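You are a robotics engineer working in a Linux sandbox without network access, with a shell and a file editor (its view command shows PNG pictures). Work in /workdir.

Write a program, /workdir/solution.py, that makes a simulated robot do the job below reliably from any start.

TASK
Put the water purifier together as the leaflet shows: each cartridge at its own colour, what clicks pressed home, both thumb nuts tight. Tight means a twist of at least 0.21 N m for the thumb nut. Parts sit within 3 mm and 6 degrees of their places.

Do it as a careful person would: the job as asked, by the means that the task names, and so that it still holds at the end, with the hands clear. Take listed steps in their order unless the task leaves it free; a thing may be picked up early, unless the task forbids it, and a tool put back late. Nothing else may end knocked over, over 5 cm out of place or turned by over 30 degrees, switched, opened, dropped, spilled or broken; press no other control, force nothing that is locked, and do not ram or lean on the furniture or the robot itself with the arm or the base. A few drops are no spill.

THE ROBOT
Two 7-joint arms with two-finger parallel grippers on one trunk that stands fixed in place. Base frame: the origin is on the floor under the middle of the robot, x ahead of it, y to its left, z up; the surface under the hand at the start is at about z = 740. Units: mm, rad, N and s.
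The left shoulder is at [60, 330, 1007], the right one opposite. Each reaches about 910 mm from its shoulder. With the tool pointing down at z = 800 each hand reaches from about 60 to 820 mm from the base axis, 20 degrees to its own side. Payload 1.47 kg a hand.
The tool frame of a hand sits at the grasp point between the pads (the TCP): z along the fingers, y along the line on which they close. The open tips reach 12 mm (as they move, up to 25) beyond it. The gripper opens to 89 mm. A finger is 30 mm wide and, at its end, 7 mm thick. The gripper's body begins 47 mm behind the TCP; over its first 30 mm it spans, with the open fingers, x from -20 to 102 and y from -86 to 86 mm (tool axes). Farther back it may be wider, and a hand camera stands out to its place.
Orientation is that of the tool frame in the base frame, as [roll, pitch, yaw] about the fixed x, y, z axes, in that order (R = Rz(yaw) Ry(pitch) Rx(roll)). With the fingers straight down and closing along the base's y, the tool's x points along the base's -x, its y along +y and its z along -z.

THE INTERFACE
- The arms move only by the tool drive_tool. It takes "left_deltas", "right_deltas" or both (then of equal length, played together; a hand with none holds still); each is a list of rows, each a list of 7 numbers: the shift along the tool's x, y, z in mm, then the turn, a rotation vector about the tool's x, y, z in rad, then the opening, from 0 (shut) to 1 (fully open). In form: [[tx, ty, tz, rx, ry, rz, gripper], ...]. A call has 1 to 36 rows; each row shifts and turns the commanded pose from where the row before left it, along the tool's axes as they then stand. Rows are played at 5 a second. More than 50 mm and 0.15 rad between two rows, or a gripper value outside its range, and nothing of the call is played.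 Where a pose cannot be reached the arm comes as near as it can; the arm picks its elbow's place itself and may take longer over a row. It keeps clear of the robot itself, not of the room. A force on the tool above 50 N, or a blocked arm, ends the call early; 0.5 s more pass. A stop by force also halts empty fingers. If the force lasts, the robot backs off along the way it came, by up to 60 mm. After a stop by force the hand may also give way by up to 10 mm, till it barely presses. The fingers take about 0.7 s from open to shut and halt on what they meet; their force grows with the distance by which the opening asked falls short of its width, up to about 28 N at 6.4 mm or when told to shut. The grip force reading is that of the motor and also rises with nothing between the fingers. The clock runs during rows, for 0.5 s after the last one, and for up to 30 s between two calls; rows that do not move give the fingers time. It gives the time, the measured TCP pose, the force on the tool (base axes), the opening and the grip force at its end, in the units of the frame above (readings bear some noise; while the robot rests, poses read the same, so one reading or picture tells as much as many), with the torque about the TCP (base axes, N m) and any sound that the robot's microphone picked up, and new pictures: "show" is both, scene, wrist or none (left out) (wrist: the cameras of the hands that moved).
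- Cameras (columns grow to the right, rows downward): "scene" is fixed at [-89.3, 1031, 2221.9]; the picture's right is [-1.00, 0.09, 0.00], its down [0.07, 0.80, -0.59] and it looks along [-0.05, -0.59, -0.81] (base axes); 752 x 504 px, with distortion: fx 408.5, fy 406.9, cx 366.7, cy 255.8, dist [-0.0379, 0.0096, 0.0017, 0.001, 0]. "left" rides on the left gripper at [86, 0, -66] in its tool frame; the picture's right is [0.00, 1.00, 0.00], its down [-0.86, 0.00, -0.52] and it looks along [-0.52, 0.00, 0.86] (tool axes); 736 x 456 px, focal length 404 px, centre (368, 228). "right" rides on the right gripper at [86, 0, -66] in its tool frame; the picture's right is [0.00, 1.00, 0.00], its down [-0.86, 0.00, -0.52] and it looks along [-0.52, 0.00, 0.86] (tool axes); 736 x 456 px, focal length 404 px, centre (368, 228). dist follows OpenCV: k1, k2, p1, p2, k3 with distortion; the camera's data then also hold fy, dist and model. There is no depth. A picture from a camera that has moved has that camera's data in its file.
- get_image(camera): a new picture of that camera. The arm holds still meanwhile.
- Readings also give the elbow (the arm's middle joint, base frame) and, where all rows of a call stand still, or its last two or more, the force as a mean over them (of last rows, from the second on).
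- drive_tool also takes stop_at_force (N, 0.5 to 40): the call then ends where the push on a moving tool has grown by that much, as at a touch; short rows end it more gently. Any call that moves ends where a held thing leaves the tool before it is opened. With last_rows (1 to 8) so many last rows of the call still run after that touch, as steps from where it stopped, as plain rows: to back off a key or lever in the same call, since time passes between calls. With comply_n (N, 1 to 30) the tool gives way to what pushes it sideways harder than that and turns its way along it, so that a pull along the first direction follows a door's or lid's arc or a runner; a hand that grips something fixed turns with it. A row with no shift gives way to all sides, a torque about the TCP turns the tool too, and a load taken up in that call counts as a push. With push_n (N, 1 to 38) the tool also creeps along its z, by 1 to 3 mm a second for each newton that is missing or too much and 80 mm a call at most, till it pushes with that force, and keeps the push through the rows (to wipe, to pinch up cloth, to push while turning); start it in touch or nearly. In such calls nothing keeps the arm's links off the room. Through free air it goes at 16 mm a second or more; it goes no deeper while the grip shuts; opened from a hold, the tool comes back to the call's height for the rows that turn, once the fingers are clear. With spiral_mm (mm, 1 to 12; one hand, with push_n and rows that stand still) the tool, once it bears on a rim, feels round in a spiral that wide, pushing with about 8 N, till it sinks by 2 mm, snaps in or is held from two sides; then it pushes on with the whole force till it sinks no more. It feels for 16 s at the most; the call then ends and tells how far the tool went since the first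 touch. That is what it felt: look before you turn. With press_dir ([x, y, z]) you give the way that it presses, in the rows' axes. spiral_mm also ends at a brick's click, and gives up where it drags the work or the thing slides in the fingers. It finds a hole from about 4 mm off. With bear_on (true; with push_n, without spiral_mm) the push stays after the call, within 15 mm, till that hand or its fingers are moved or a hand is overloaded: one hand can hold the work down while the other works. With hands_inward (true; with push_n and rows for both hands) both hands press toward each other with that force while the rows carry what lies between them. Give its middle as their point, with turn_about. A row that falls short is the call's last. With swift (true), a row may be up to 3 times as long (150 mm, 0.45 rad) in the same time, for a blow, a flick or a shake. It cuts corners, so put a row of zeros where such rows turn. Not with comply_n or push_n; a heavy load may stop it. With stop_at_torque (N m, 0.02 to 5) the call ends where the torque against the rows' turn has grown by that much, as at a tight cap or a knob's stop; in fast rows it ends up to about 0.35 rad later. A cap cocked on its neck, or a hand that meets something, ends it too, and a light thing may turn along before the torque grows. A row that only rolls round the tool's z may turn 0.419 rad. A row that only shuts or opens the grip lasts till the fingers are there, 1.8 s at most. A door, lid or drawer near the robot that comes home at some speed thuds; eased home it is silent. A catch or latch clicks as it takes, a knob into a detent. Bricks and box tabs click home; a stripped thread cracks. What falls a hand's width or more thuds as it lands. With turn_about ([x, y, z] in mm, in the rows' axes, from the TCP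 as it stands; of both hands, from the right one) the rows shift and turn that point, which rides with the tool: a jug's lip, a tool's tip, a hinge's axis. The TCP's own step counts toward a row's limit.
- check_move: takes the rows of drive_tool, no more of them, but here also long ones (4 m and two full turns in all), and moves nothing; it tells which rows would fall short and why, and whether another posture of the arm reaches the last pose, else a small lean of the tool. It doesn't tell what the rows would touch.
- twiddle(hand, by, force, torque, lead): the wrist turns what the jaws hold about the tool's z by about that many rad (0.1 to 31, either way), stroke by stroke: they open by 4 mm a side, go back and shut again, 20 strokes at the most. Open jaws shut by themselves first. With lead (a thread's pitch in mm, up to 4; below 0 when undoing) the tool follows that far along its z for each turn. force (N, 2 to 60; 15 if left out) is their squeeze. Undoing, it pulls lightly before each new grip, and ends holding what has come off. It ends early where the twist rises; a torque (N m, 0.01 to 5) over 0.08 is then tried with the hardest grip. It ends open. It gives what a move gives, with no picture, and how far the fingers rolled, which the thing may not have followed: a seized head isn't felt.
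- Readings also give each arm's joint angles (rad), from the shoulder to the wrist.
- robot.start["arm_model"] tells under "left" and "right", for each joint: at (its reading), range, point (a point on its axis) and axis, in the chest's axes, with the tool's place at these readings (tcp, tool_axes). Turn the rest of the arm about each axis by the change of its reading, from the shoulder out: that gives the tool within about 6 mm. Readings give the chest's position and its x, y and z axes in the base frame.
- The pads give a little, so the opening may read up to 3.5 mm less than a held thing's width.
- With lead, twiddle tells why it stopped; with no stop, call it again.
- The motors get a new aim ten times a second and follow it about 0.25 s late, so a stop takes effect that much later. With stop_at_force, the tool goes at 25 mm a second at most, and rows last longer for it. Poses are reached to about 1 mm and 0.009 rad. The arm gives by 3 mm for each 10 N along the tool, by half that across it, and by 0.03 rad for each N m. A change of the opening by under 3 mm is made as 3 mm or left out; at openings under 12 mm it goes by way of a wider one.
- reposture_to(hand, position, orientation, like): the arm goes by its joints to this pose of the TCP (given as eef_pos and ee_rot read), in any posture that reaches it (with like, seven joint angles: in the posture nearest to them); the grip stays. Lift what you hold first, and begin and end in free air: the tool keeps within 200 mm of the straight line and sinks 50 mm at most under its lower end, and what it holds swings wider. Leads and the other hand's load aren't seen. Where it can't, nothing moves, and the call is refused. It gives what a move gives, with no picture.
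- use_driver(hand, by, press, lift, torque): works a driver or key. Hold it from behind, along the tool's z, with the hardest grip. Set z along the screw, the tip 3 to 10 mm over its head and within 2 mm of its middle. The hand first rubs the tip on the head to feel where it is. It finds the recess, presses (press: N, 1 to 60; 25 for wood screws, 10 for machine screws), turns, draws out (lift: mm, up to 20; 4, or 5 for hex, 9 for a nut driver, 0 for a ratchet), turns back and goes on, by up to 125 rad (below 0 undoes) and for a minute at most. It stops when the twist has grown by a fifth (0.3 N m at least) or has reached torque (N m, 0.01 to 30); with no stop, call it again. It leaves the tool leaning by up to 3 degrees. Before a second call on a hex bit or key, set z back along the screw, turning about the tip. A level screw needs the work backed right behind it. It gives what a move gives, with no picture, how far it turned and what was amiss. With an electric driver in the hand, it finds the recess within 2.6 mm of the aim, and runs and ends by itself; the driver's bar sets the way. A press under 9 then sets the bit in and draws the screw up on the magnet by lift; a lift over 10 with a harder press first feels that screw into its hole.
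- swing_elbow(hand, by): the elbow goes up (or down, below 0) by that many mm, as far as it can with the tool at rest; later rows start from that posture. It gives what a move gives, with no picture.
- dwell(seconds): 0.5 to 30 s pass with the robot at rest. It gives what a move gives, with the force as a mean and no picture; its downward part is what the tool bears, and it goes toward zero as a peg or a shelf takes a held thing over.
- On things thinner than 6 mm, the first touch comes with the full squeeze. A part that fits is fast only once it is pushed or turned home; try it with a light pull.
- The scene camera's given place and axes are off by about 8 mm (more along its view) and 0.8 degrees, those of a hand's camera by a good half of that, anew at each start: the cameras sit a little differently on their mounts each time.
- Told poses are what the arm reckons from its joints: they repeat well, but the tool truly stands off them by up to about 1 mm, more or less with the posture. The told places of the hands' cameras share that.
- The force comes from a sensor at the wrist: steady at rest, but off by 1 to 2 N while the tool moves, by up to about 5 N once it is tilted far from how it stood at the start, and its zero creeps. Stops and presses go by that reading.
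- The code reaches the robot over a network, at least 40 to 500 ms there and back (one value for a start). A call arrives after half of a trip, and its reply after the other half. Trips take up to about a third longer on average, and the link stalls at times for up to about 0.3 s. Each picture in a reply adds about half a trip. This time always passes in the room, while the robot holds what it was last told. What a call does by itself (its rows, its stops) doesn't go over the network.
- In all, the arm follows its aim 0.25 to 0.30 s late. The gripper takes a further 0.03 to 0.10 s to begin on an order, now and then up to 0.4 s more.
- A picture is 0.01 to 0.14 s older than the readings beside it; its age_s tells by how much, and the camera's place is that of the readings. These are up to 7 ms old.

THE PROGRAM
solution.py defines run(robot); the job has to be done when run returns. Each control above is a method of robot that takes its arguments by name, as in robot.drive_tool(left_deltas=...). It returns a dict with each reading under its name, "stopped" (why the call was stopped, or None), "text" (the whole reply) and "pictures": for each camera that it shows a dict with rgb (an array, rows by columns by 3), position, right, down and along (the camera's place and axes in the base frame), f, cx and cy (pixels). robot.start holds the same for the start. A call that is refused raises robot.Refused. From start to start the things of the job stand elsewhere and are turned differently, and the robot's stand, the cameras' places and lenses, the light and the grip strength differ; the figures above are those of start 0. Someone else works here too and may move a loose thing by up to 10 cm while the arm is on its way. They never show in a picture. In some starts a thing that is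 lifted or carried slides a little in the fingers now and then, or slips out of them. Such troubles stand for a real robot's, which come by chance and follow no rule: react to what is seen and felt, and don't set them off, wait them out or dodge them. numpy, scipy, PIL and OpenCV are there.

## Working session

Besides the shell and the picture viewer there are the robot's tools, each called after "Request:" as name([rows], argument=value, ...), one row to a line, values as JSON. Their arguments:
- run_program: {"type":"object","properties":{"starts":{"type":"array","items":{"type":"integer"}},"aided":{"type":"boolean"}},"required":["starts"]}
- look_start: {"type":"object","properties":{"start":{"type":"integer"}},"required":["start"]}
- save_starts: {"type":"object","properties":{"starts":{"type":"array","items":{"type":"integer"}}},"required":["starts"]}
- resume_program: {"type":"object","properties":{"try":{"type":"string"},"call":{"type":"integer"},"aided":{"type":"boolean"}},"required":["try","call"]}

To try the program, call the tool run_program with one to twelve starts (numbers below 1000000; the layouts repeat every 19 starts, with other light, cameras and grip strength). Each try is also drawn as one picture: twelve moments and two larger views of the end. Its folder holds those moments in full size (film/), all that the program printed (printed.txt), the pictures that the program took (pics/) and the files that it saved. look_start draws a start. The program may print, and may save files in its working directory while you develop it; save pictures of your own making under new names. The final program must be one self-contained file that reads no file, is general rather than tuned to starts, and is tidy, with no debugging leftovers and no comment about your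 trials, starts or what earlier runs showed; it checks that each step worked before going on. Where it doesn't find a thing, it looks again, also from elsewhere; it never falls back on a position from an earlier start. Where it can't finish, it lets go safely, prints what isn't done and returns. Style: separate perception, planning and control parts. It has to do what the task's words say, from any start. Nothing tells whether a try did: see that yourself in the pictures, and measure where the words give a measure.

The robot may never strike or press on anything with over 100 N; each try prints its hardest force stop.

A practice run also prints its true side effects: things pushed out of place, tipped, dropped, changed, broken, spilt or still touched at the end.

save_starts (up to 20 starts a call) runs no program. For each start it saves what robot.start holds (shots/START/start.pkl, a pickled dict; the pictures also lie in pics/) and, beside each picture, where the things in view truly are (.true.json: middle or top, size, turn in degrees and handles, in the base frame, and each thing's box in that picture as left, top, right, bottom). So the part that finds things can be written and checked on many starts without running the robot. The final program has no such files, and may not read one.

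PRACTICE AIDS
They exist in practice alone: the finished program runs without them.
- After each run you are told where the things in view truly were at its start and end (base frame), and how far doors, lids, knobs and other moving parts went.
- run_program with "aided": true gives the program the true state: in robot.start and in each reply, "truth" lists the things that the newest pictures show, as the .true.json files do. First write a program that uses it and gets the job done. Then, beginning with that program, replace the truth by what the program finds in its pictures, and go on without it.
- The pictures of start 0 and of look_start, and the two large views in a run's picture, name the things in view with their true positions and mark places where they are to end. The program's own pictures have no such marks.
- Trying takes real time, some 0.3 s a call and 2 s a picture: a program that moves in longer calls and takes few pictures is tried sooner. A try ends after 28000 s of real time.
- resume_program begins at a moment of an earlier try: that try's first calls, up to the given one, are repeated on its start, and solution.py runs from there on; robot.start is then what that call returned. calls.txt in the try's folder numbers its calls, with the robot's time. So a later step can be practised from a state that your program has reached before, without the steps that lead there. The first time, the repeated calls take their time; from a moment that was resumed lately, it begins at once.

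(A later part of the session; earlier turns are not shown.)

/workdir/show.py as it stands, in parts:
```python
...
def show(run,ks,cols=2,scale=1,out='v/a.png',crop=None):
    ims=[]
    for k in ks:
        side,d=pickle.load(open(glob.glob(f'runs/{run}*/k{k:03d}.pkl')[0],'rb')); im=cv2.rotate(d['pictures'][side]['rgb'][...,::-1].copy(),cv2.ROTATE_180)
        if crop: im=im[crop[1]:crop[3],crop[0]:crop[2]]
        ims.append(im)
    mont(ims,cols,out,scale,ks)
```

```bash
cd /workdir && ls && cat devlib.py && cat solution.py && cat runs/011_start6/printed.txt | cut -c1-400
```

```text
__pycache__
ba0.py
ba1.npy
ba1.py
ba2.py
devlib.py
mont.py
pics
rect.py
runs
shots
show.py
solution.py
start0
tab.py
tri.py
v
import numpy as np, time
from scipy.spatial.transform import Rotation as Rot, Slerp
def rpy(a): return Rot.from_euler('xyz',a).as_matrix()
def Rz(a): return Rot.from_rotvec([0,0,a]).as_matrix()
def Ry(a): return Rot.from_rotvec([0,a,0]).as_matrix()
def Rx(a): return Rot.from_rotvec([a,0,0]).as_matrix()
DOWN=np.diag([-1.,1,-1])
D=np.radians
def ori(yaw=0,pitch=0): 
    "pitch>0: fingers lean forward (away from the camera side)"
    return Rz(D(yaw))@Ry(-D(pitch))@DOWN
import pickle
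NK=[0]
def keep(d,side):
    NK[0]+=1
    pickle.dump((side,d),open('k%03d.pkl'%NK[0],'wb'))
class Arm:
    def __init__(s,robot,side):
        s.r=robot;s.side=side;s.last=robot.start;s.g=min(1,robot.start[side+'_gripper_width']/89)
        s.sync()
    def sync(s):
        s.p,s.R=s.pose()
    def pose(s):
        return np.array(s.last[s.side+'_eef_pos'],float),rpy(s.last[s.side+'_ee_rot'])
    def rows(s,p0,R0,p,R,g,step=45,astep=0.14):
        rv=Rot.from_matrix(R0.T@R).as_rotvec()
        n=int(max(1,np.ceil(np.linalg.norm(p-p0)/step),np.ceil(np.linalg.norm(rv)/astep)))
        out=[];Rk=R0
        for k in range(n):
            out.append([*map(float,Rk.T@(p-p0)/n),*map(float,rv/n),float(g)])
            Rk=Rk@Rot.from_rotvec(rv/n).as_matrix()
        return out
    def go(s,p=None,R=None,g=None,step=45,astep=0.14,still=0,**kw):
        p=s.p if p is None else np.array(p,float);R=s.R if R is None else R
        if g is not None: s.g=g
        rows=s.rows(s.p,s.R,p,R,s.g,step,astep)+[[0,0,0,0,0,0,s.g]]*still
        for i in range(0,len(rows),36):
            k=dict(kw)
            if i+36<len(rows): k.pop('show',None)
            s.last=s.r.drive_tool(**{s.side+'_deltas':rows[i:i+36]},**k)
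            if s.last['stopped']: break
        s.p,s.R=p,R
        pm,Rm=s.pose()
        print(s.side,'go',np.round(p,1),'err',np.round(pm-p,1),np.round(Rot.from_matrix(Rm@R.T).as_rotvec(),3),'F',s.last[s.side+'_contact_force'],'w',s.last[s.side+'_gripper_width'],s.last['stopped'],'t',s.last['t'],'q',s.last[s.side+'_joint angles'])
        if s.last['stopped']: print(s.last['text'])
        if s.last['stopped'] or np.linalg.norm(pm-p)>5: s.sync()
        if s.last.get('pictures'): keep(s.last,s.side)
        return s.last
    def cam_at(s,c,R,**kw):
        return s.go(np.array(c)-R@np.array([86,0,-66.]),R,**kw)
    def look(s,target,dist,R,**kw):
        a=R@np.array([-.518,0,.855])
        return s.cam_at(np.array(target)-a*dist,R,show='wrist',**kw)
def truth(d,name):
    return [t for t in d['truth'] if t['name']==name]
SKIP=('left_','right_','chest','t:','pictures')
def brief(d,side,tag=''):
    extra=[l for l in d['text'].split('\n') if not l.startswith(SKIP) and 'joints allow' not in l]
    print(tag,'t',d['t'],'p',d[side+'_eef_pos'],d[side+'_ee_rot'],'F',d[side+'_contact_force'],'T',d[side+'_wrist_torque'],'w',d[side+'_gripper_width'],d[side+'_grip_force'],extra)
class Hand(Arm):
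    def go(s,p=None,R=None,g=None,step=45,astep=0.14,still=0,tag='',**kw):
        s.sync()
        p=s.p if p is None else np.array(p,float);R=s.R if R is None else R
        if g is not None: s.g=g
        rows=s.rows(s.p,s.R,p,R,s.g,step,astep)+[[0,0,0,0,0,0,s.g]]*still
        return s.play(rows,tag or 'go%s'%np.round(p,1),**kw)
    def play(s,rows,tag='',**kw):
        for i in range(0,len(rows),36):
            s.last=s.r.drive_tool(**{s.side+'_deltas':rows[i:i+36]},**kw)
            if s.last['stopped']: break
        s.sync();brief(s.last,s.side,tag)
        if s.last.get('pictures'): keep(s.last,s.side)
        return s.last
    def fine(s,p,R=None,n=2,**kw):
        R=s.R if R is None else R
        for i in range(n): s.go(p,R,still=1,**(kw if i==n-1 else {}))
    def grip(s,w,**kw):
        s.g=w/89;return s.play([[0,0,0,0,0,0,s.g]],'grip',**kw)
    def up(s,dz,**kw): s.sync();return s.go(s.p+[0,0,dz],**kw)
    def hold(s,n=3,**kw): return s.play([[0,0,0,0,0,0,s.g]]*n,'hold',**kw)
    def call(s,name,**kw):
        s.last=getattr(s.r,name)(**kw);s.sync();brief(s.last,s.side,name);return s.last
def tr(d,*names):
    for t in d.get('truth',[]):
        if any(n in t['name'] for n in names): print('   TRUE',t['name'],t['centre'],t.get('yaw'),t.get('tilt'))
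def find(d,name,near=None):
    T=[t for t in d['truth'] if name in t['name']]
    if near is not None: T.sort(key=lambda t:np.linalg.norm(np.array(t['centre'][:2])-near[:2]))
    return np.array(T[0]['centre']),T[0]['yaw']
def repo(H,p,R,like=None):
    kw={} if like is None else dict(like=like)
    H.call('reposture_to',hand=H.side,position=[float(v) for v in p],orientation=[float(v) for v in Rot.from_matrix(R).as_euler('xyz')],**kw);print('   q',H.last[H.side+'_joint angles'])
import sys; sys.path.insert(0,'/workdir')
from devlib import *
def run(robot):
    L=Hand(robot,'left');R=Hand(robot,'right')
    o=ori(90,0)
    L.go([645,155,930],o,g=0)
    L.go([645,155,895],o)
    L.go([645,155,880],o,step=3,stop_at_force=25);L.hold(2)
    L.up(60,show='wrist');tr(L.last,'sedi')
    L.go([600,250,980],o,g=.75)
    a=D(63);ax=np.array([np.cos(a),np.sin(a),0])
    o=ori(63,0);c=np.array([694,273,775.])
    L.go(c+[0,0,150],o)
    L.go(c,o,step=20,stop_at_force=10)
    L.grip(0,show='wrist');L.up(100)
    L.go([560,260,900],ori(120,0))
    L.go([420,130,900],ori(180,0))
    L.go([420,130,780],ori(180,0));L.go([420,130,755],step=4,stop_at_force=4)
    L.grip(66);L.up(100,show='wrist');tr(L.last,'mineral')
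    L.hold(8,show='wrist');tr(L.last,'mineral')
    c,_=find(L.last,'mineral');o=ori(180,-45);c=c+[-10,0,8]
    L.go(c-80*o[:,2],o);L.go(c,o,step=20,stop_at_force=10)
    L.grip(0,show='wrist');L.up(100)
    L.go([450,0,850],ori(180,45),show='wrist');tr(L.last,'mineral')
    L.go([450,0,790],step=4,stop_at_force=4);L.grip(66)
    L.go(L.p-80*L.R[:,2],show='wrist');tr(L.last,'mineral')
    c,_=find(L.last,'mineral')
    L.go([400,400,1050],ori(180,0))
    o=ori(-90,0)
    R.go([400,-200,1000],o,g=.75)
    R.go([c[0],c[1],900],o);R.go([c[0],c[1],819],o);R.grip(0);R.up(120)
    R.go([645,-10,940],o) if 0 else None
    R.go([560,-15,930],o);R.go([645,-25,900],o);R.fine([645,-25,866],o)
    R.go([645,-25,836],o,step=3,stop_at_force=6)
    R.hold(6,push_n=25);R.hold(2,show='wrist');tr(R.last,'mineral')
    R.grip(60);R.up(120,show='wrist');tr(R.last,'mineral')
go[645. 155. 930.] t 91.5 p [645.8, 154.1, 929.8] [3.138, 0.002, -1.571] F [-0.4, -0.1, -0.1] T [0.01, -0.05, 0.0] w 0.0 21.7 []
go[645. 155. 895.] t 93.1 p [644.7, 155.0, 895.7] [-3.137, 0.0, -1.571] F [-0.2, -0.4, -0.5] T [0.05, -0.03, 0.01] w 0.0 21.3 []
go[645. 155. 880.] t 94.9 p [646.0, 153.8, 890.4] [-3.135, -0.005, -1.571] F [0.0, -0.2, 13.3] T [0.0, 0.06, 0.0] w 0.0 21.8 []
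hold t 95.9 p [646.0, 153.8, 890.4] [-3.135, -0.007, -1.571] F [-0.2, 0.0, 13.4] T [-0.02, 0.05, 0.01] w 0.0 22.6 []
go[646.  153.8 950.4] t 97.6 p [645.2, 156.2, 939.3] [3.14, 0.0, -1.569] F [0.1, -0.3, -0.5] T [0.03, 0.01, 0.01] w 0.0 21.9 []
   TRUE sediment cartridge [645.0, 155.0, 816.0] -90.0 1
go[600. 250. 980.] t 98.9 p [599.8, 249.7, 980.1] [-3.138, 0.0, -1.569] F [0.1, -0.3, -0.3] T [0.04, 0.01, 0.0] w 67.2 0.0 []
go[694. 273. 925.] t 100.4 p [694.5, 273.0, 924.8] [3.136, 0.002, -2.047] F [0.0, -0.6, -0.4] T [0.05, -0.01, 0.0] w 67.2 0.0 []
go[694. 273. 775.] t 105.7 p [694.7, 270.1, 822.8] [-3.138, -0.014, -2.042] F [1.4, -2.1, 1.0] T [0.07, 0.17, 0.2] w 67.2 0.1 ["stopped in row 7 (left hand): the force on the tool changed by as much as was asked; the commanded pose now lies on the row's line, as far along as the tool got"]
grip t 107.1 p [694.3, 271.1, 823.2] [3.138, -0.007, -2.039] F [1.1, -3.1, 2.0] T [0.09, 0.21, 0.19] w 0.0 20.6 []
go[694.3 271.1 923.2] t 108.5 p [693.8, 271.7, 922.1] [-3.138, -0.005, -2.042] F [-0.1, -0.6, -0.3] T [0.06, -0.01, 0.0] w 0.0 21.1 []
go[560. 260. 900.] t 110.8 p [559.3, 260.0, 900.3] [-3.14, 0.004, -1.044] F [-0.2, -0.3, -0.4] T [0.02, -0.04, 0.01] w 0.0 21.0 []
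go[420. 130. 900.] t 113.0 p [419.9, 131.2, 899.1] [3.139, -0.003, 0.002] F [0.4, -0.4, -0.4] T [0.05, 0.06, 0.01] w 0.0 20.5 []
go[420. 130. 780.] t 114.2 p [419.6, 129.9, 780.3] [-3.139, 0.007, -0.009] F [0.2, -0.4, -0.2] T [0.05, 0.03, 0.0] w 0.0 20.5 []
go[420. 130. 755.] t 116.1 p [420.4, 130.0, 764.2] [-3.14, 0.003, -0.009] F [-0.2, -0.1, 0.4] T [0.0, 0.01, 0.01] w 0.0 20.9 ["stopped in row 7 (left hand): the force on the tool changed by as much as was asked; the commanded pose now lies on the row's line, as far along as the tool got"]
grip t 117.5 p [420.2, 129.9, 764.1] [3.142, 0.003, -0.009] F [-0.1, -0.7, -0.3] T [0.09, -0.01, 0.01] w 66.4 0.1 []
go[420.2 129.9 864.1] t 118.6 p [419.7, 129.7, 864.7] [3.14, 0.0, -0.007] F [-0.1, -0.1, -0.2] T [0.0, -0.01, 0.0] w 66.4 0.0 []
   TRUE mineral cartridge [694.0, 273.0, 772.0] -27.0 90
hold t 120.8 p [419.7, 129.6, 864.3] [-3.141, 0.002, -0.009] F [0.1, -0.2, -0.4] T [0.01, 0.02, -0.01] w 66.4 0.1 []
   TRUE mineral cartridge [694.0, 273.0, 772.0] -27.0 90
go[627.4 273.  836.6] t 122.7 p [627.0, 273.6, 837.0] [-3.136, -0.778, -0.002] F [0.1, -0.6, -0.4] T [0.03, -0.05, 0.05] w 66.4 0.1 []
go[684. 273. 780.] t 125.5 p [659.9, 273.3, 803.9] [-3.138, -0.787, 0.0] F [-1.5, 0.1, -0.3] T [0.0, -0.09, -0.05] w 66.4 0.0 ["stopped in row 4 (left hand): the force on the tool changed by as much as was asked; the commanded pose now lies on the row's line, as far along as the tool got"]
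grip t 126.8 p [659.9, 273.4, 804.2] [-3.14, -0.789, -0.001] F [0.3, -0.5, -0.5] T [0.03, -0.01, 0.06] w 0.0 22.4 []
go[659.9 273.4 904.2] t 128.1 p [659.8, 274.2, 904.5] [-3.14, -0.787, -0.002] F [-0.1, -0.6, -0.5] T [0.04, -0.05, 0.07] w 0.0 22.9 []
go[450.   0. 850.] t 131.2 p [450.9, -2.5, 850.1] [-3.138, 0.782, 0.005] F [0.2, -0.1, -0.1] T [-0.01, 0.04, -0.01] w 0.0 22.5 []
   TRUE mineral cartridge [704.0, 275.0, 772.0] -19.0 90
go[450.   0. 790.] t 135.0 p [450.0, -1.0, 790.1] [3.133, 0.784, -0.004] F [0.2, -0.1, -0.4] T [-0.02, 0.07, 0.0] w 0.0 22.6 []
grip t 136.4 p [450.0, -1.0, 790.0] [3.133, 0.784, -0.004] F [-0.1, -0.4, -0.4] T [0.02, 0.04, -0.04] w 66.0 0.1 []
go[ 5.065e+02 -5.000e-01  8.466e+02] t 137.3 p [470.4, -0.4, 810.8] [3.131, 0.784, -0.004] F [-0.1, -0.6, -0.3] T [0.04, 0.03, -0.03] w 66.0 0.1 ['left hand out of reach, approached as far as the arm can: row 1 (row 1: joint 1 at its end (1 is at the shoulder); short by 11.0 mm and 0.0 rad)']
   TRUE mineral cartridge [704.0, 275.0, 772.0] -19.0 90
go[ 400.  400. 1050.] t 140.1 p [397.9, 400.0, 1051.4] [3.138, -0.002, 0.005] F [0.4, -0.5, -0.3] T [0.06, 0.07, 0.0] w 66.0 0.1 []
go[ 400. -200. 1000.] t 143.1 p [400.1, -199.7, 1000.4] [3.138, -0.002, 1.566] F [-0.3, 0.2, -0.9] T [-0.02, -0.07, 0.0] w 66.8 0.0 []
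go[704. 275. 900.] t 146.4 p [600.7, 115.6, 931.9] [-3.138, 0.0, 1.567] F [-0.5, 0.4, -0.7] T [-0.06, -0.08, 0.0] w 66.8 0.1 ['right hand out of reach, approached as far as the arm can: row 9 (row 9: the arm is stretched; short by 16.0 mm and 0.0 rad)']
go[704. 275. 819.] t 147.9 p [600.5, 118.0, 929.5] [-3.139, 0.0, 1.576] F [-0.4, 0.3, -0.2] T [-0.03, -0.07, 0.0] w 66.8 0.0 ['right hand out of reach, approached as far as the arm can: row 1 (row 1: the arm is stretched; short by 42.0 mm and 0.0 rad)']
grip t 149.3 p [600.5, 118.0, 929.8] [-3.139, -0.002, 1.576] F [-0.4, 0.4, -0.2] T [-0.04, -0.08, 0.0] w 0.0 22.3 []
go[ 600.5  118.  1049.8] t 150.1 p [599.0, 116.5, 938.8] [-3.141, -0.002, 1.576] F [-0.4, 0.8, -0.3] T [-0.11, -0.07, 0.01] w 0.0 23.0 ['right hand out of reach, approached as far as the arm can: row 1 (row 1: the arm is stretched; short by 31.0 mm and 0.0 rad)']
go[560. -15. 930.] t 152.5 p [560.1, -14.3, 930.4] [-3.14, 0.002, 1.571] F [-0.1, 0.5, -0.6] T [-0.07, -0.02, 0.01] w 0.0 22.6 []
go[645. -25. 900.] t 154.5 p [644.5, -25.7, 901.1] [-3.14, 0.002, 1.571] F [-0.2, 0.4, -0.2] T [-0.05, -0.05, 0.01] w 0.0 22.9 []
go[645. -25. 866.] t 156.3 p [645.3, -25.0, 864.7] [3.14, 0.0, 1.571] F [-0.6, 0.1, -0.3] T [-0.01, -0.11, 0.0] w 0.0 23.1 []
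go[645. -25. 866.] t 157.2 p [645.2, -25.1, 866.8] [3.14, 0.0, 1.571] F [-0.4, 0.5, -0.4] T [-0.07, -0.07, 0.0] w 0.0 23.1 []
go[645. -25. 836.] t 160.0 p [645.0, -25.0, 835.0] [-3.142, 0.0, 1.571] F [-0.3, 0.5, -0.3] T [-0.07, -0.05, 0.0] w 0.0 22.6 []
hold t 161.8 p [648.3, -25.4, 814.4] [3.11, 0.009, 1.56] F [-7.3, -4.3, 18.7] T [-0.63, -0.54, -0.26] w 0.0 22.2 []
hold t 162.8 p [648.4, -25.5, 814.4] [3.11, 0.01, 1.56] F [-7.3, -4.2, 19.0] T [-0.63, -0.54, -0.27] w 0.0 22.6 []
   TRUE mineral cartridge [704.0, 275.0, 772.0] -19.0 90
grip t 164.9 p [648.6, -25.6, 814.3] [3.109, 0.014, 1.558] F [-0.4, 0.6, -0.1] T [-0.1, -0.06, 0.0] w 60.0 0.0 []
go[648.6 -25.6 934.3] t 166.0 p [648.3, -27.8, 919.8] [-3.14, -0.005, 1.567] F [-0.5, -0.2, -1.2] T [0.03, -0.08, 0.01] w 60.0 0.1 []
   TRUE mineral cartridge [704.0, 275.0, 772.0] -19.0 90
```

View /workdir/start0/pics/000_scene.png

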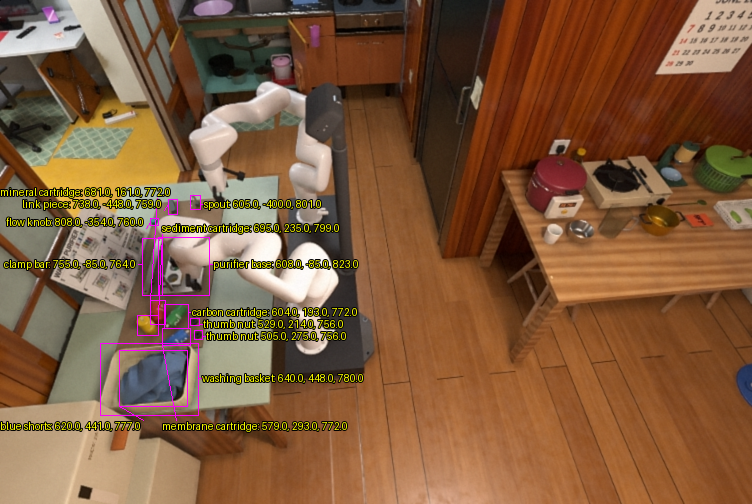

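```bash
cd /workdir && cat show.py mont.py tri.py ba2.py tab.py; ls runs v; python tab.py | head -60
```

```text
from mont import *
import glob,pickle,sys
def show(run,ks,cols=2,scale=1,out='v/a.png',crop=None):
    ims=[]
    for k in ks:
        side,d=pickle.load(open(glob.glob(f'runs/{run}*/k{k:03d}.pkl')[0],'rb')); im=cv2.rotate(d['pictures'][side]['rgb'][...,::-1].copy(),cv2.ROTATE_180)
        if crop: im=im[crop[1]:crop[3],crop[0]:crop[2]]
        ims.append(im)
    mont(ims,cols,out,scale,ks)
import cv2,numpy as np,sys
def mont(files,cols,out,scale=1.0,labels=None):
    ims=[cv2.imread(f) if isinstance(f,str) else f for f in files]
    ims=[cv2.resize(i,None,fx=scale,fy=scale,interpolation=cv2.INTER_AREA if scale<1 else cv2.INTER_CUBIC) for i in ims]
    h=max(i.shape[0] for i in ims);w=max(i.shape[1] for i in ims)
    rows=(len(ims)+cols-1)//cols
    M=np.zeros((rows*h,cols*w,3),np.uint8)
    for k,i in enumerate(ims):
        r,c=divmod(k,cols);M[r*h:r*h+i.shape[0],c*w:c*w+i.shape[1]]=i
        if labels: cv2.putText(M,str(labels[k]),(c*w+4,r*h+16),0,0.55,(0,255,255),1,cv2.LINE_AA)
    cv2.imwrite(out,M)
if __name__=='__main__':
    mont(sys.argv[4:],int(sys.argv[2]),sys.argv[1],float(sys.argv[3]),[f.split('/')[-1] for f in sys.argv[4:]])
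import numpy as np,pickle,glob
def load(run):
    out=[None]
    for f in sorted(glob.glob(f'runs/{run}/k*.pkl')):
        side,d=pickle.load(open(f,'rb')); out.append((side,d))
    return out
def ray(P,x,y):
    u,v=735-x,455-y
    d=P['along']+P['right']*(u-P['cx'])/P['f']+P['down']*(v-P['cy'])/P['f']
    return P['position'],d/np.linalg.norm(d)
def tri(K,obs):
    A=np.zeros((3,3));b=np.zeros(3);rs=[]
    for k,x,y in obs:
        s,d=K[k];o,r=ray(d['pictures'][s],x,y);M=np.eye(3)-np.outer(r,r);A+=M;b+=M@o;rs.append((M,o))
    p=np.linalg.solve(A,b)
    return p,max(np.linalg.norm(M@(p-o)) for M,o in rs)
if __name__=='__main__':
    K=load('004_start0')
    for n,o in dict(sy=[(1,260,186),(14,478,262)],sg=[(1,329,186),(14,403,261)],sr=[(1,468,186),(14,252,259)],
      dy=[(1,264,196),(14,473,267)],dr=[(1,463,197),(14,257,264)],
      bfl=[(1,214,221),(14,516,221)],bfr=[(1,513,221),(14,216,216)],bbl=[(1,228,153),(14,524,308)],bbr=[(1,501,155),(14,203,303)],
      kd=[(1,250,277),(14,467,180)],ks=[(1,247,272),(14,470,172)],
      t1=[(1,368,242),(14,364,209)],t2=[(1,478,315),(14,274,147)],
      s1=[(1,492,256),(14,250,184)],s2=[(1,544,286),(14,211,155)],
      h1=[(1,229,105),(14,554,413)],h2=[(1,501,107),(14,171,407)],
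      pt1=[(2,109,108),(14,633,204)],pt2=[(2,619,115),(14,97,195)],ps1=[(2,130,127),(14,608,220)],ps2=[(2,591,133),(14,121,214)],
      pl1=[(1,161,322),(14,534,147)],pl2=[(1,564,322),(14,203,142)],pl3=[(1,204,160),(14,556,321)],pl4=[(1,524,162),(14,173,316)]).items():
        p,e=tri(K,o);print(n,np.round(p-[608.5,-85,749],1),round(e,1))
    for s,d in K[1:4]:
        from devlib import rpy
        P=d['pictures'][s];R=rpy(d[s+'_ee_rot']);print(R.T@(P['position']-d[s+'_eef_pos']),R.T@P['along'],R.T@P['right'],P['f'],P['age_s'],P.keys())
import numpy as np,pickle,cv2
from tri import load
from scipy.optimize import least_squares
from scipy.spatial.transform import Rotation as Rot
from mont import mont
K=load('004_start0')
O=np.array([645,-85,749.])
def cam(P,c):
    Rc=np.stack([P['right'],P['down'],P['along']],1);U,_,V=np.linalg.svd(Rc);Rc=U@V
    e=c[-66:].reshape(11,6)[P['i']]
    return Rc@Rot.from_rotvec(c[3:6]+e[3:]).as_matrix(),P['position']+Rc@(c[:3]+e[:3])
def proj(P,c,X):
    R,p=cam(P,c);q=(X-p)@R
    xy=q[:,:2]/np.maximum(q[:,2:],1)
    return np.array([368,228])+c[8:10]+P['f']*(1+c[6])*xy*(1+c[7]*(xy**2).sum(1,keepdims=True))
def circ(x,y,z,r,n=48):
    a=np.arange(n)*2*np.pi/n
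    return np.c_[x+r*np.cos(a),y+r*np.sin(a),np.full(n,z)],np.c_[-np.sin(a),np.cos(a),0*a]
def poly(V,ns):
    P=[];T=[];V=np.array(V,float)
    for a,b,n in zip(V,np.roll(V,-1,0),ns):
        s=np.linspace(.12,.88,n)[:,None];P.append(a+(b-a)*s);T.append(np.tile((b-a)/np.linalg.norm(b-a),(n,1)))
    return np.vstack(P),np.vstack(T)
def rect(x0,x1,y0,y1,z,nx=8,ny=8): return poly([[x0,y0,z],[x1,y0,z],[x1,y1,z],[x0,y1,z]],[nx,ny,nx,ny])
F={}
for y in(-90,-30,30,90):
    F['rim%d'%y]=(circ,[0,y,30,23.5]);F['disc%d'%y]=(circ,[0,y,12,11.5])
F['block']=(lambda *a:rect(*a,10,40),[-36,36,-124,124,30])
F['trayo']=(rect,[-110,-49,-86.5,-3.5,19]);F['trayi']=(rect,[-107,-52,-83.5,-6.5,19])
F['spo']=(rect,[-94,-65,-138,-102,27]);F['spi']=(rect,[-89,-70,-133,-107,27])
F['kd']=(circ,[-79.5,90,16,19])
F['bar']=(lambda *a:rect(*a,4,40),[97,123,-154,154,18])
F['h1']=(lambda *a:circ(*a,20),[110,140,18,4.5]);F['h2']=(lambda *a:circ(*a,20),[110,-140,18,4.5])
F['plate']=(lambda *a:rect(*a,20,40),[-118,42,-155,155,7])
for y in(-90,-30,30,90):
    F['lab%d'%y]=(lambda x,y0,y1,z0,z1:poly([[x,y0,z0],[x,y1,z0],[x,y1,z1],[x,y0,z1]],[8,3,8,3]),[-36,y-18,y+18,14,27])
for y in(-140,140):
    F['sh%d'%y]=(lambda *a:circ(*a,24),[0,y,125,8]);F['tip%d'%y]=(lambda *a:circ(*a,16),[0,y,147.5,3.5])
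F['stem']=(lambda *a:circ(*a,16),[-79.5,90,29,3])
names=list(F);idx={};k=10
for n in names: idx[n]=slice(k,k+len(F[n][1]));k+=len(F[n][1])
p=np.r_[[-0.36,.92,-1.95,.0197,-.0026,-.009,0,0,0,0],np.concatenate([F[n][1] for n in names]),np.zeros(66)].astype(float)
p0=p.copy()
views=[1,2,3,4,5,6,7,11,12,13,14]
for i,k in enumerate(views): K[k][1]['pictures']['right']['i']=i
IM={k:cv2.GaussianBlur(K[k][1]['pictures']['right']['rgb'].astype(np.float32),(0,0),0.6) for k in views}
fm=(np.max([IM[k].max(2) for k in views],0)<60).astype(np.uint8);fm=cv2.dilate(fm,np.ones((11,11)))
def search(im,uv,nr,R):
    s=np.arange(-R-1,R+1.01,0.5);t=np.c_[-nr[:,1],nr[:,0]]
    prof=0
    for o in(-1,0,1):
        g=(uv[:,None]+o*t[:,None]+s[None,:,None]*nr[:,None]).astype(np.float32)
        prof=prof+cv2.remap(im,g[...,0],g[...,1],cv2.INTER_LINEAR)/3
    G=np.linalg.norm(prof[:,2:]-prof[:,:-2],axis=2);s=s[1:-1]
    pk=(G[:,1:-1]>=G[:,2:])&(G[:,1:-1]>=G[:,:-2])
    sc=np.where(pk,np.sqrt(G[:,1:-1])*np.exp(-.5*(s[1:-1]/(R*.7))**2),0);j=sc.argmax(1)+1;i=np.arange(len(j))
    a,b,c=G[i,j-1],G[i,j],G[i,j+1]
    return s[j]+.25*(a-c)/np.minimum(a-2*b+c,-1e-3),np.where(sc.max(1)>0,b,0)
for R in(4,3,2.5,2,2,1.5,1.5):
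    M=[]
    for k in views:
        P=K[k][1]['pictures']['right'];cp=cam(P,p)[1]-O
        for n in names:
            X,T=F[n][0](*p[idx[n]]);uv=proj(P,p,X+O);t=proj(P,p,X+O+.1*T)-uv;t/=np.linalg.norm(t,axis=1,keepdims=True)+1e-9;nr=np.c_[-t[:,1],t[:,0]]
            ok=(uv>6).all(1)&(uv<[730,450]).all(1);ok[ok]&=fm[uv[ok,1].astype(int),uv[ok,0].astype(int)]==0
            if n.startswith('disc'):
                H=X+(cp-X)*((30-X[:,2])/(cp[2]-X[:,2]))[:,None];ok&=np.hypot(H[:,0],H[:,1]-int(n[4:]))<22.5
            if n.startswith('lab') and k not in(1,5,6,7): continue
            if ok.sum()<2: continue
            d,m=search(IM[k],uv[ok],nr[ok],R);g=m>6;I=np.flatnonzero(ok)[g]
            M.append((k,n,I,nr[I],uv[I]+d[g,None]*nr[I]))
    def res(q,split=False):
        G={n:F[n][0](*q[idx[n]])[0]+O for n in names};r=[]
        for k in views:
            m=[x for x in M if x[0]==k];P=K[k][1]['pictures']['right']
            r.append(((proj(P,q,np.vstack([G[x[1]][x[2]] for x in m]))-np.vstack([x[4] for x in m]))*np.vstack([x[3] for x in m])).sum(1))
        if split: return r
        return np.concatenate(r+[(q[10:-66]-p0[10:-66])*.1,(q[-66:].reshape(11,6)/[.5,.5,.5,.003,.003,.003]).ravel()*.5,q[6:10]*[3000,3000,10,10],q[:3]*.1,[(q[idx['bar']][4]-18)*2]])
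    p=least_squares(res,p,loss='cauchy',f_scale=.5,max_nfev=8,x_scale='jac').x
print(p[:10].round(4),[np.median(abs(r)).round(2) for r in res(p,True)])
for n in names: print(n,p[idx[n]].round(2))
np.save('ba1.npy',p)
ims=[]
for k in(5,7,14,4):
    P=K[k][1]['pictures']['right'];im=cv2.resize(P['rgb'][...,::-1],None,fx=2,fy=2,interpolation=cv2.INTER_CUBIC)
    for n in names:
        for u in proj(P,p,F[n][0](*p[idx[n]])[0]+O): cv2.circle(im,tuple(np.int32((u*2+.5)*8)),8,(0,0,255),-1,cv2.LINE_AA,3)
    ims.append(im[::-1,::-1][0:700,200:1200].copy())
mont(ims,2,'v/a.png')
import json,pickle,collections
rows=collections.defaultdict(list)
for s in range(19):
    T={}
    for c in ['scene','right','left']:
        for t in json.load(open(f'shots/{s}/pics/000_{c}.true.json'))['things']:
            T[(t['name'],tuple(t['centre']))]=t
    for (n,c),t in T.items():
        rows[n].append((s,c,t.get('size'),t.get('yaw'),t.get('tilt'),t.get('foot_top_z'),{k:v for k,v in t.items() if k not in('name','centre','size','yaw','tilt','foot_top_z','box','corners','own_corners')}))
for n,r in rows.items():
    print(n)
    for x in r: print('  ',*x)
for s in range(19):
    d=pickle.load(open(f'shots/{s}/start.pkl','rb'))
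    print(s,d['left_eef_pos'],d['right_eef_pos'],d['chest position'],d['chest axes'][0],d['pictures']['scene']['position'],d['pictures']['left']['f'],d['pictures']['right']['f'],d['pictures']['left']['rgb'].shape, d['arm_model']['left']['point'][0])
runs:
002_start1
003_start0
004_start0
005_start0
006_start9
007_start9
008_start6
008_start9
009_start6
011_start6

v:
a.png
b.png
st0.png
st1.png
st2.png
st3.png
st4.png
clamp bar
   0 (755.0, -85.0, 764.0) [308.0, 26.0, 6.0] -90.0 0 [761.0, 767.0] {}
   1 (755.0, -35.0, 764.0) [308.0, 26.0, 6.0] -90.0 0 [761.0, 767.0] {}
   2 (755.0, -85.0, 764.0) [308.0, 26.0, 6.0] -90.0 0 [761.0, 767.0] {}
   3 (755.0, -35.0, 764.0) [308.0, 26.0, 6.0] -90.0 0 [761.0, 767.0] {}
   4 (805.0, -35.0, 764.0) [308.0, 26.0, 6.0] -90.0 0 [761.0, 767.0] {}
   5 (755.0, -85.0, 764.0) [308.0, 26.0, 6.0] -90.0 0 [761.0, 767.0] {}
   6 (755.0, 65.0, 764.0) [308.0, 26.0, 6.0] -90.0 0 [761.0, 767.0] {}
   7 (755.0, -85.0, 764.0) [308.0, 26.0, 6.0] -90.0 0 [761.0, 767.0] {}
   8 (805.0, 15.0, 764.0) [308.0, 26.0, 6.0] -90.0 0 [761.0, 767.0] {}
   9 (755.0, 15.0, 764.0) [308.0, 26.0, 6.0] -90.0 0 [761.0, 767.0] {}
   10 (755.0, 15.0, 764.0) [308.0, 26.0, 6.0] -90.0 0 [761.0, 767.0] {}
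   11 (755.0, -35.0, 764.0) [308.0, 26.0, 6.0] -90.0 0 [761.0, 767.0] {}
   12 (755.0, 15.0, 764.0) [308.0, 26.0, 6.0] -90.0 0 [761.0, 767.0] {}
   13 (755.0, 115.0, 764.0) [308.0, 26.0, 6.0] -90.0 0 [761.0, 767.0] {}
   14 (805.0, 15.0, 764.0) [308.0, 26.0, 6.0] -90.0 0 [761.0, 767.0] {}
   15 (805.0, 115.0, 764.0) [308.0, 26.0, 6.0] -90.0 0 [761.0, 767.0] {}
   16 (755.0, 15.0, 764.0) [308.0, 26.0, 6.0] -90.0 0 [761.0, 767.0] {}
   17 (755.0, -85.0, 764.0) [308.0, 26.0, 6.0] -90.0 0 [761.0, 767.0] {}
   18 (755.0, 15.0, 764.0) [308.0, 26.0, 6.0] -90.0 0 [761.0, 767.0] {}
drip grid
   0 (452.0, -231.0, 756.0) [75.0, 53.0, 21.0] 46.0 7 [740.0, 771.0] {}
   1 (442.0, -192.0, 750.0) [75.0, 53.0, 21.0] 67.0 0 [740.0, 761.0] {}
   2 (488.0, -404.0, 759.0) [75.0, 53.0, 21.0] 120.0 0 [749.0, 770.0] {}
   3 (469.0, -345.0, 757.0) [75.0, 53.0, 21.0] 76.0 11 [740.0, 774.0] {}
   4 (554.0, -383.0, 759.0) [75.0, 53.0, 21.0] 66.0 0 [749.0, 770.0] {}
   5 (501.0, -379.0, 759.0) [75.0, 53.0, 21.0] -131.0 0 [749.0, 770.0] {}
   6 (524.0, -266.0, 759.0) [75.0, 53.0, 21.0] 117.0 0 [749.0, 770.0] {}
   7 (493.0, -328.0, 759.0) [75.0, 53.0, 21.0] -141.0 0 [749.0, 770.0] {}
   8 (549.0, -269.0, 759.0) [75.0, 53.0, 21.0] -139.0 0 [749.0, 770.0] {}
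   9 (493.0, -313.0, 759.0) [75.0, 53.0, 21.0] 20.0 0 [749.0, 770.0] {}
   10 (502.0, -246.0, 759.0) [75.0, 53.0, 21.0] 153.0 0 [749.0, 770.0] {}
   11 (507.0, -383.0, 759.0) [75.0, 53.0, 21.0] -37.0 0 [749.0, 770.0] {}
   12 (494.0, -275.0, 759.0) [75.0, 53.0, 21.0] 135.0 0 [749.0, 770.0] {}
   13 (415.0, -66.0, 750.0) [75.0, 53.0, 21.0] -77.0 0 [740.0, 761.0] {}
   14 (511.0, -182.0, 756.0) [75.0, 53.0, 21.0] -47.0 8 [740.0, 773.0] {}
   15 (499.0, -90.0, 755.0) [75.0, 53.0, 21.0] 170.0 7 [740.0, 771.0] {}
   16 (535.0, -297.0, 759.0) [75.0, 53.0, 21.0] 147.0 0 [749.0, 770.0] {}
   17 (467.0, -301.0, 757.0) [75.0, 53.0, 21.0] 118.0 9 [740.0, 774.0] {}
   18 (369.0, -229.0, 750.0) [75.0, 53.0, 21.0] 129.0 0 [740.0, 761.0] {}
sediment cartridge
   0 (695.0, 235.0, 799.0) [46.0, 46.0, 101.0] -90.0 0 [749.0, 850.0] {}
   1 (695.0, 285.0, 799.0) [46.0, 46.0, 101.0] -90.0 0 [749.0, 850.0] {}
   2 (682.0, 258.0, 772.0) [46.0, 46.0, 101.0] 25.0 90 [748.0, 796.0] {}
   3 (656.0, 343.0, 772.0) [46.0, 46.0, 101.0] -115.0 90 [748.0, 796.0] {}
   4 (719.0, 304.0, 772.0) [46.0, 46.0, 101.0] -117.0 90 [745.0, 799.0] {}
   5 (695.0, 235.0, 799.0) [46.0, 46.0, 101.0] -90.0 0 [749.0, 850.0] {}
   6 (695.0, 385.0, 799.0) [46.0, 46.0, 101.0] -90.0 0 [749.0, 850.0] {}
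   7 (695.0, 235.0, 799.0) [46.0, 46.0, 101.0] -90.0 0 [749.0, 850.0] {}
   8 (742.0, 375.0, 772.0) [46.0, 46.0, 101.0] 89.0 90 [745.0, 799.0] {}
   9 (695.0, 335.0, 799.0) [46.0, 46.0, 101.0] -90.0 0 [749.0, 850.0] {}
   10 (695.0, 335.0, 799.0) [46.0, 46.0, 101.0] -90.0 0 [749.0, 850.0] {}
   11 (695.0, 285.0, 799.0) [46.0, 46.0, 101.0] -90.0 0 [749.0, 850.0] {}
   12 (695.0, 335.0, 799.0) [46.0, 46.0, 101.0] -90.0 0 [749.0, 850.0] {}
   13 (697.0, 489.0, 772.0) [46.0, 46.0, 101.0] -82.0 90 [748.0, 796.0] {}
   14 (735.0, 402.0, 772.0) [46.0, 46.0, 101.0] 62.0 90 [741.0, 803.0] {}
   15 (710.0, 445.0, 772.0) [46.0, 46.0, 101.0] 72.0 90 [746.0, 798.0] {}
   16 (691.0, 365.0, 772.0) [46.0, 46.0, 101.0] -10.0 90 [747.0, 798.0] {}
   17 (667.0, 260.0, 772.0) [46.0, 46.0, 101.0] -141.0 90 [745.0, 799.0] {}
   18 (694.0, 359.0, 772.0) [46.0, 46.0, 101.0] -101.0 90 [748.0, 796.0] {}Traceback (most recent call last):
  File "/workdir/tab.py", line 12, in <module>
    for x in r: print('  ',*x)
                ~~~~~^^^^^^^^^
BrokenPipeError: [Errno 32] Broken pipe
```

```bash
cd /workdir && python -c "
from show import *
show('004',[1,2,3,4,5,6,7,8,9,10,11,12],3,0.75)"
```

```text
(no output)
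```

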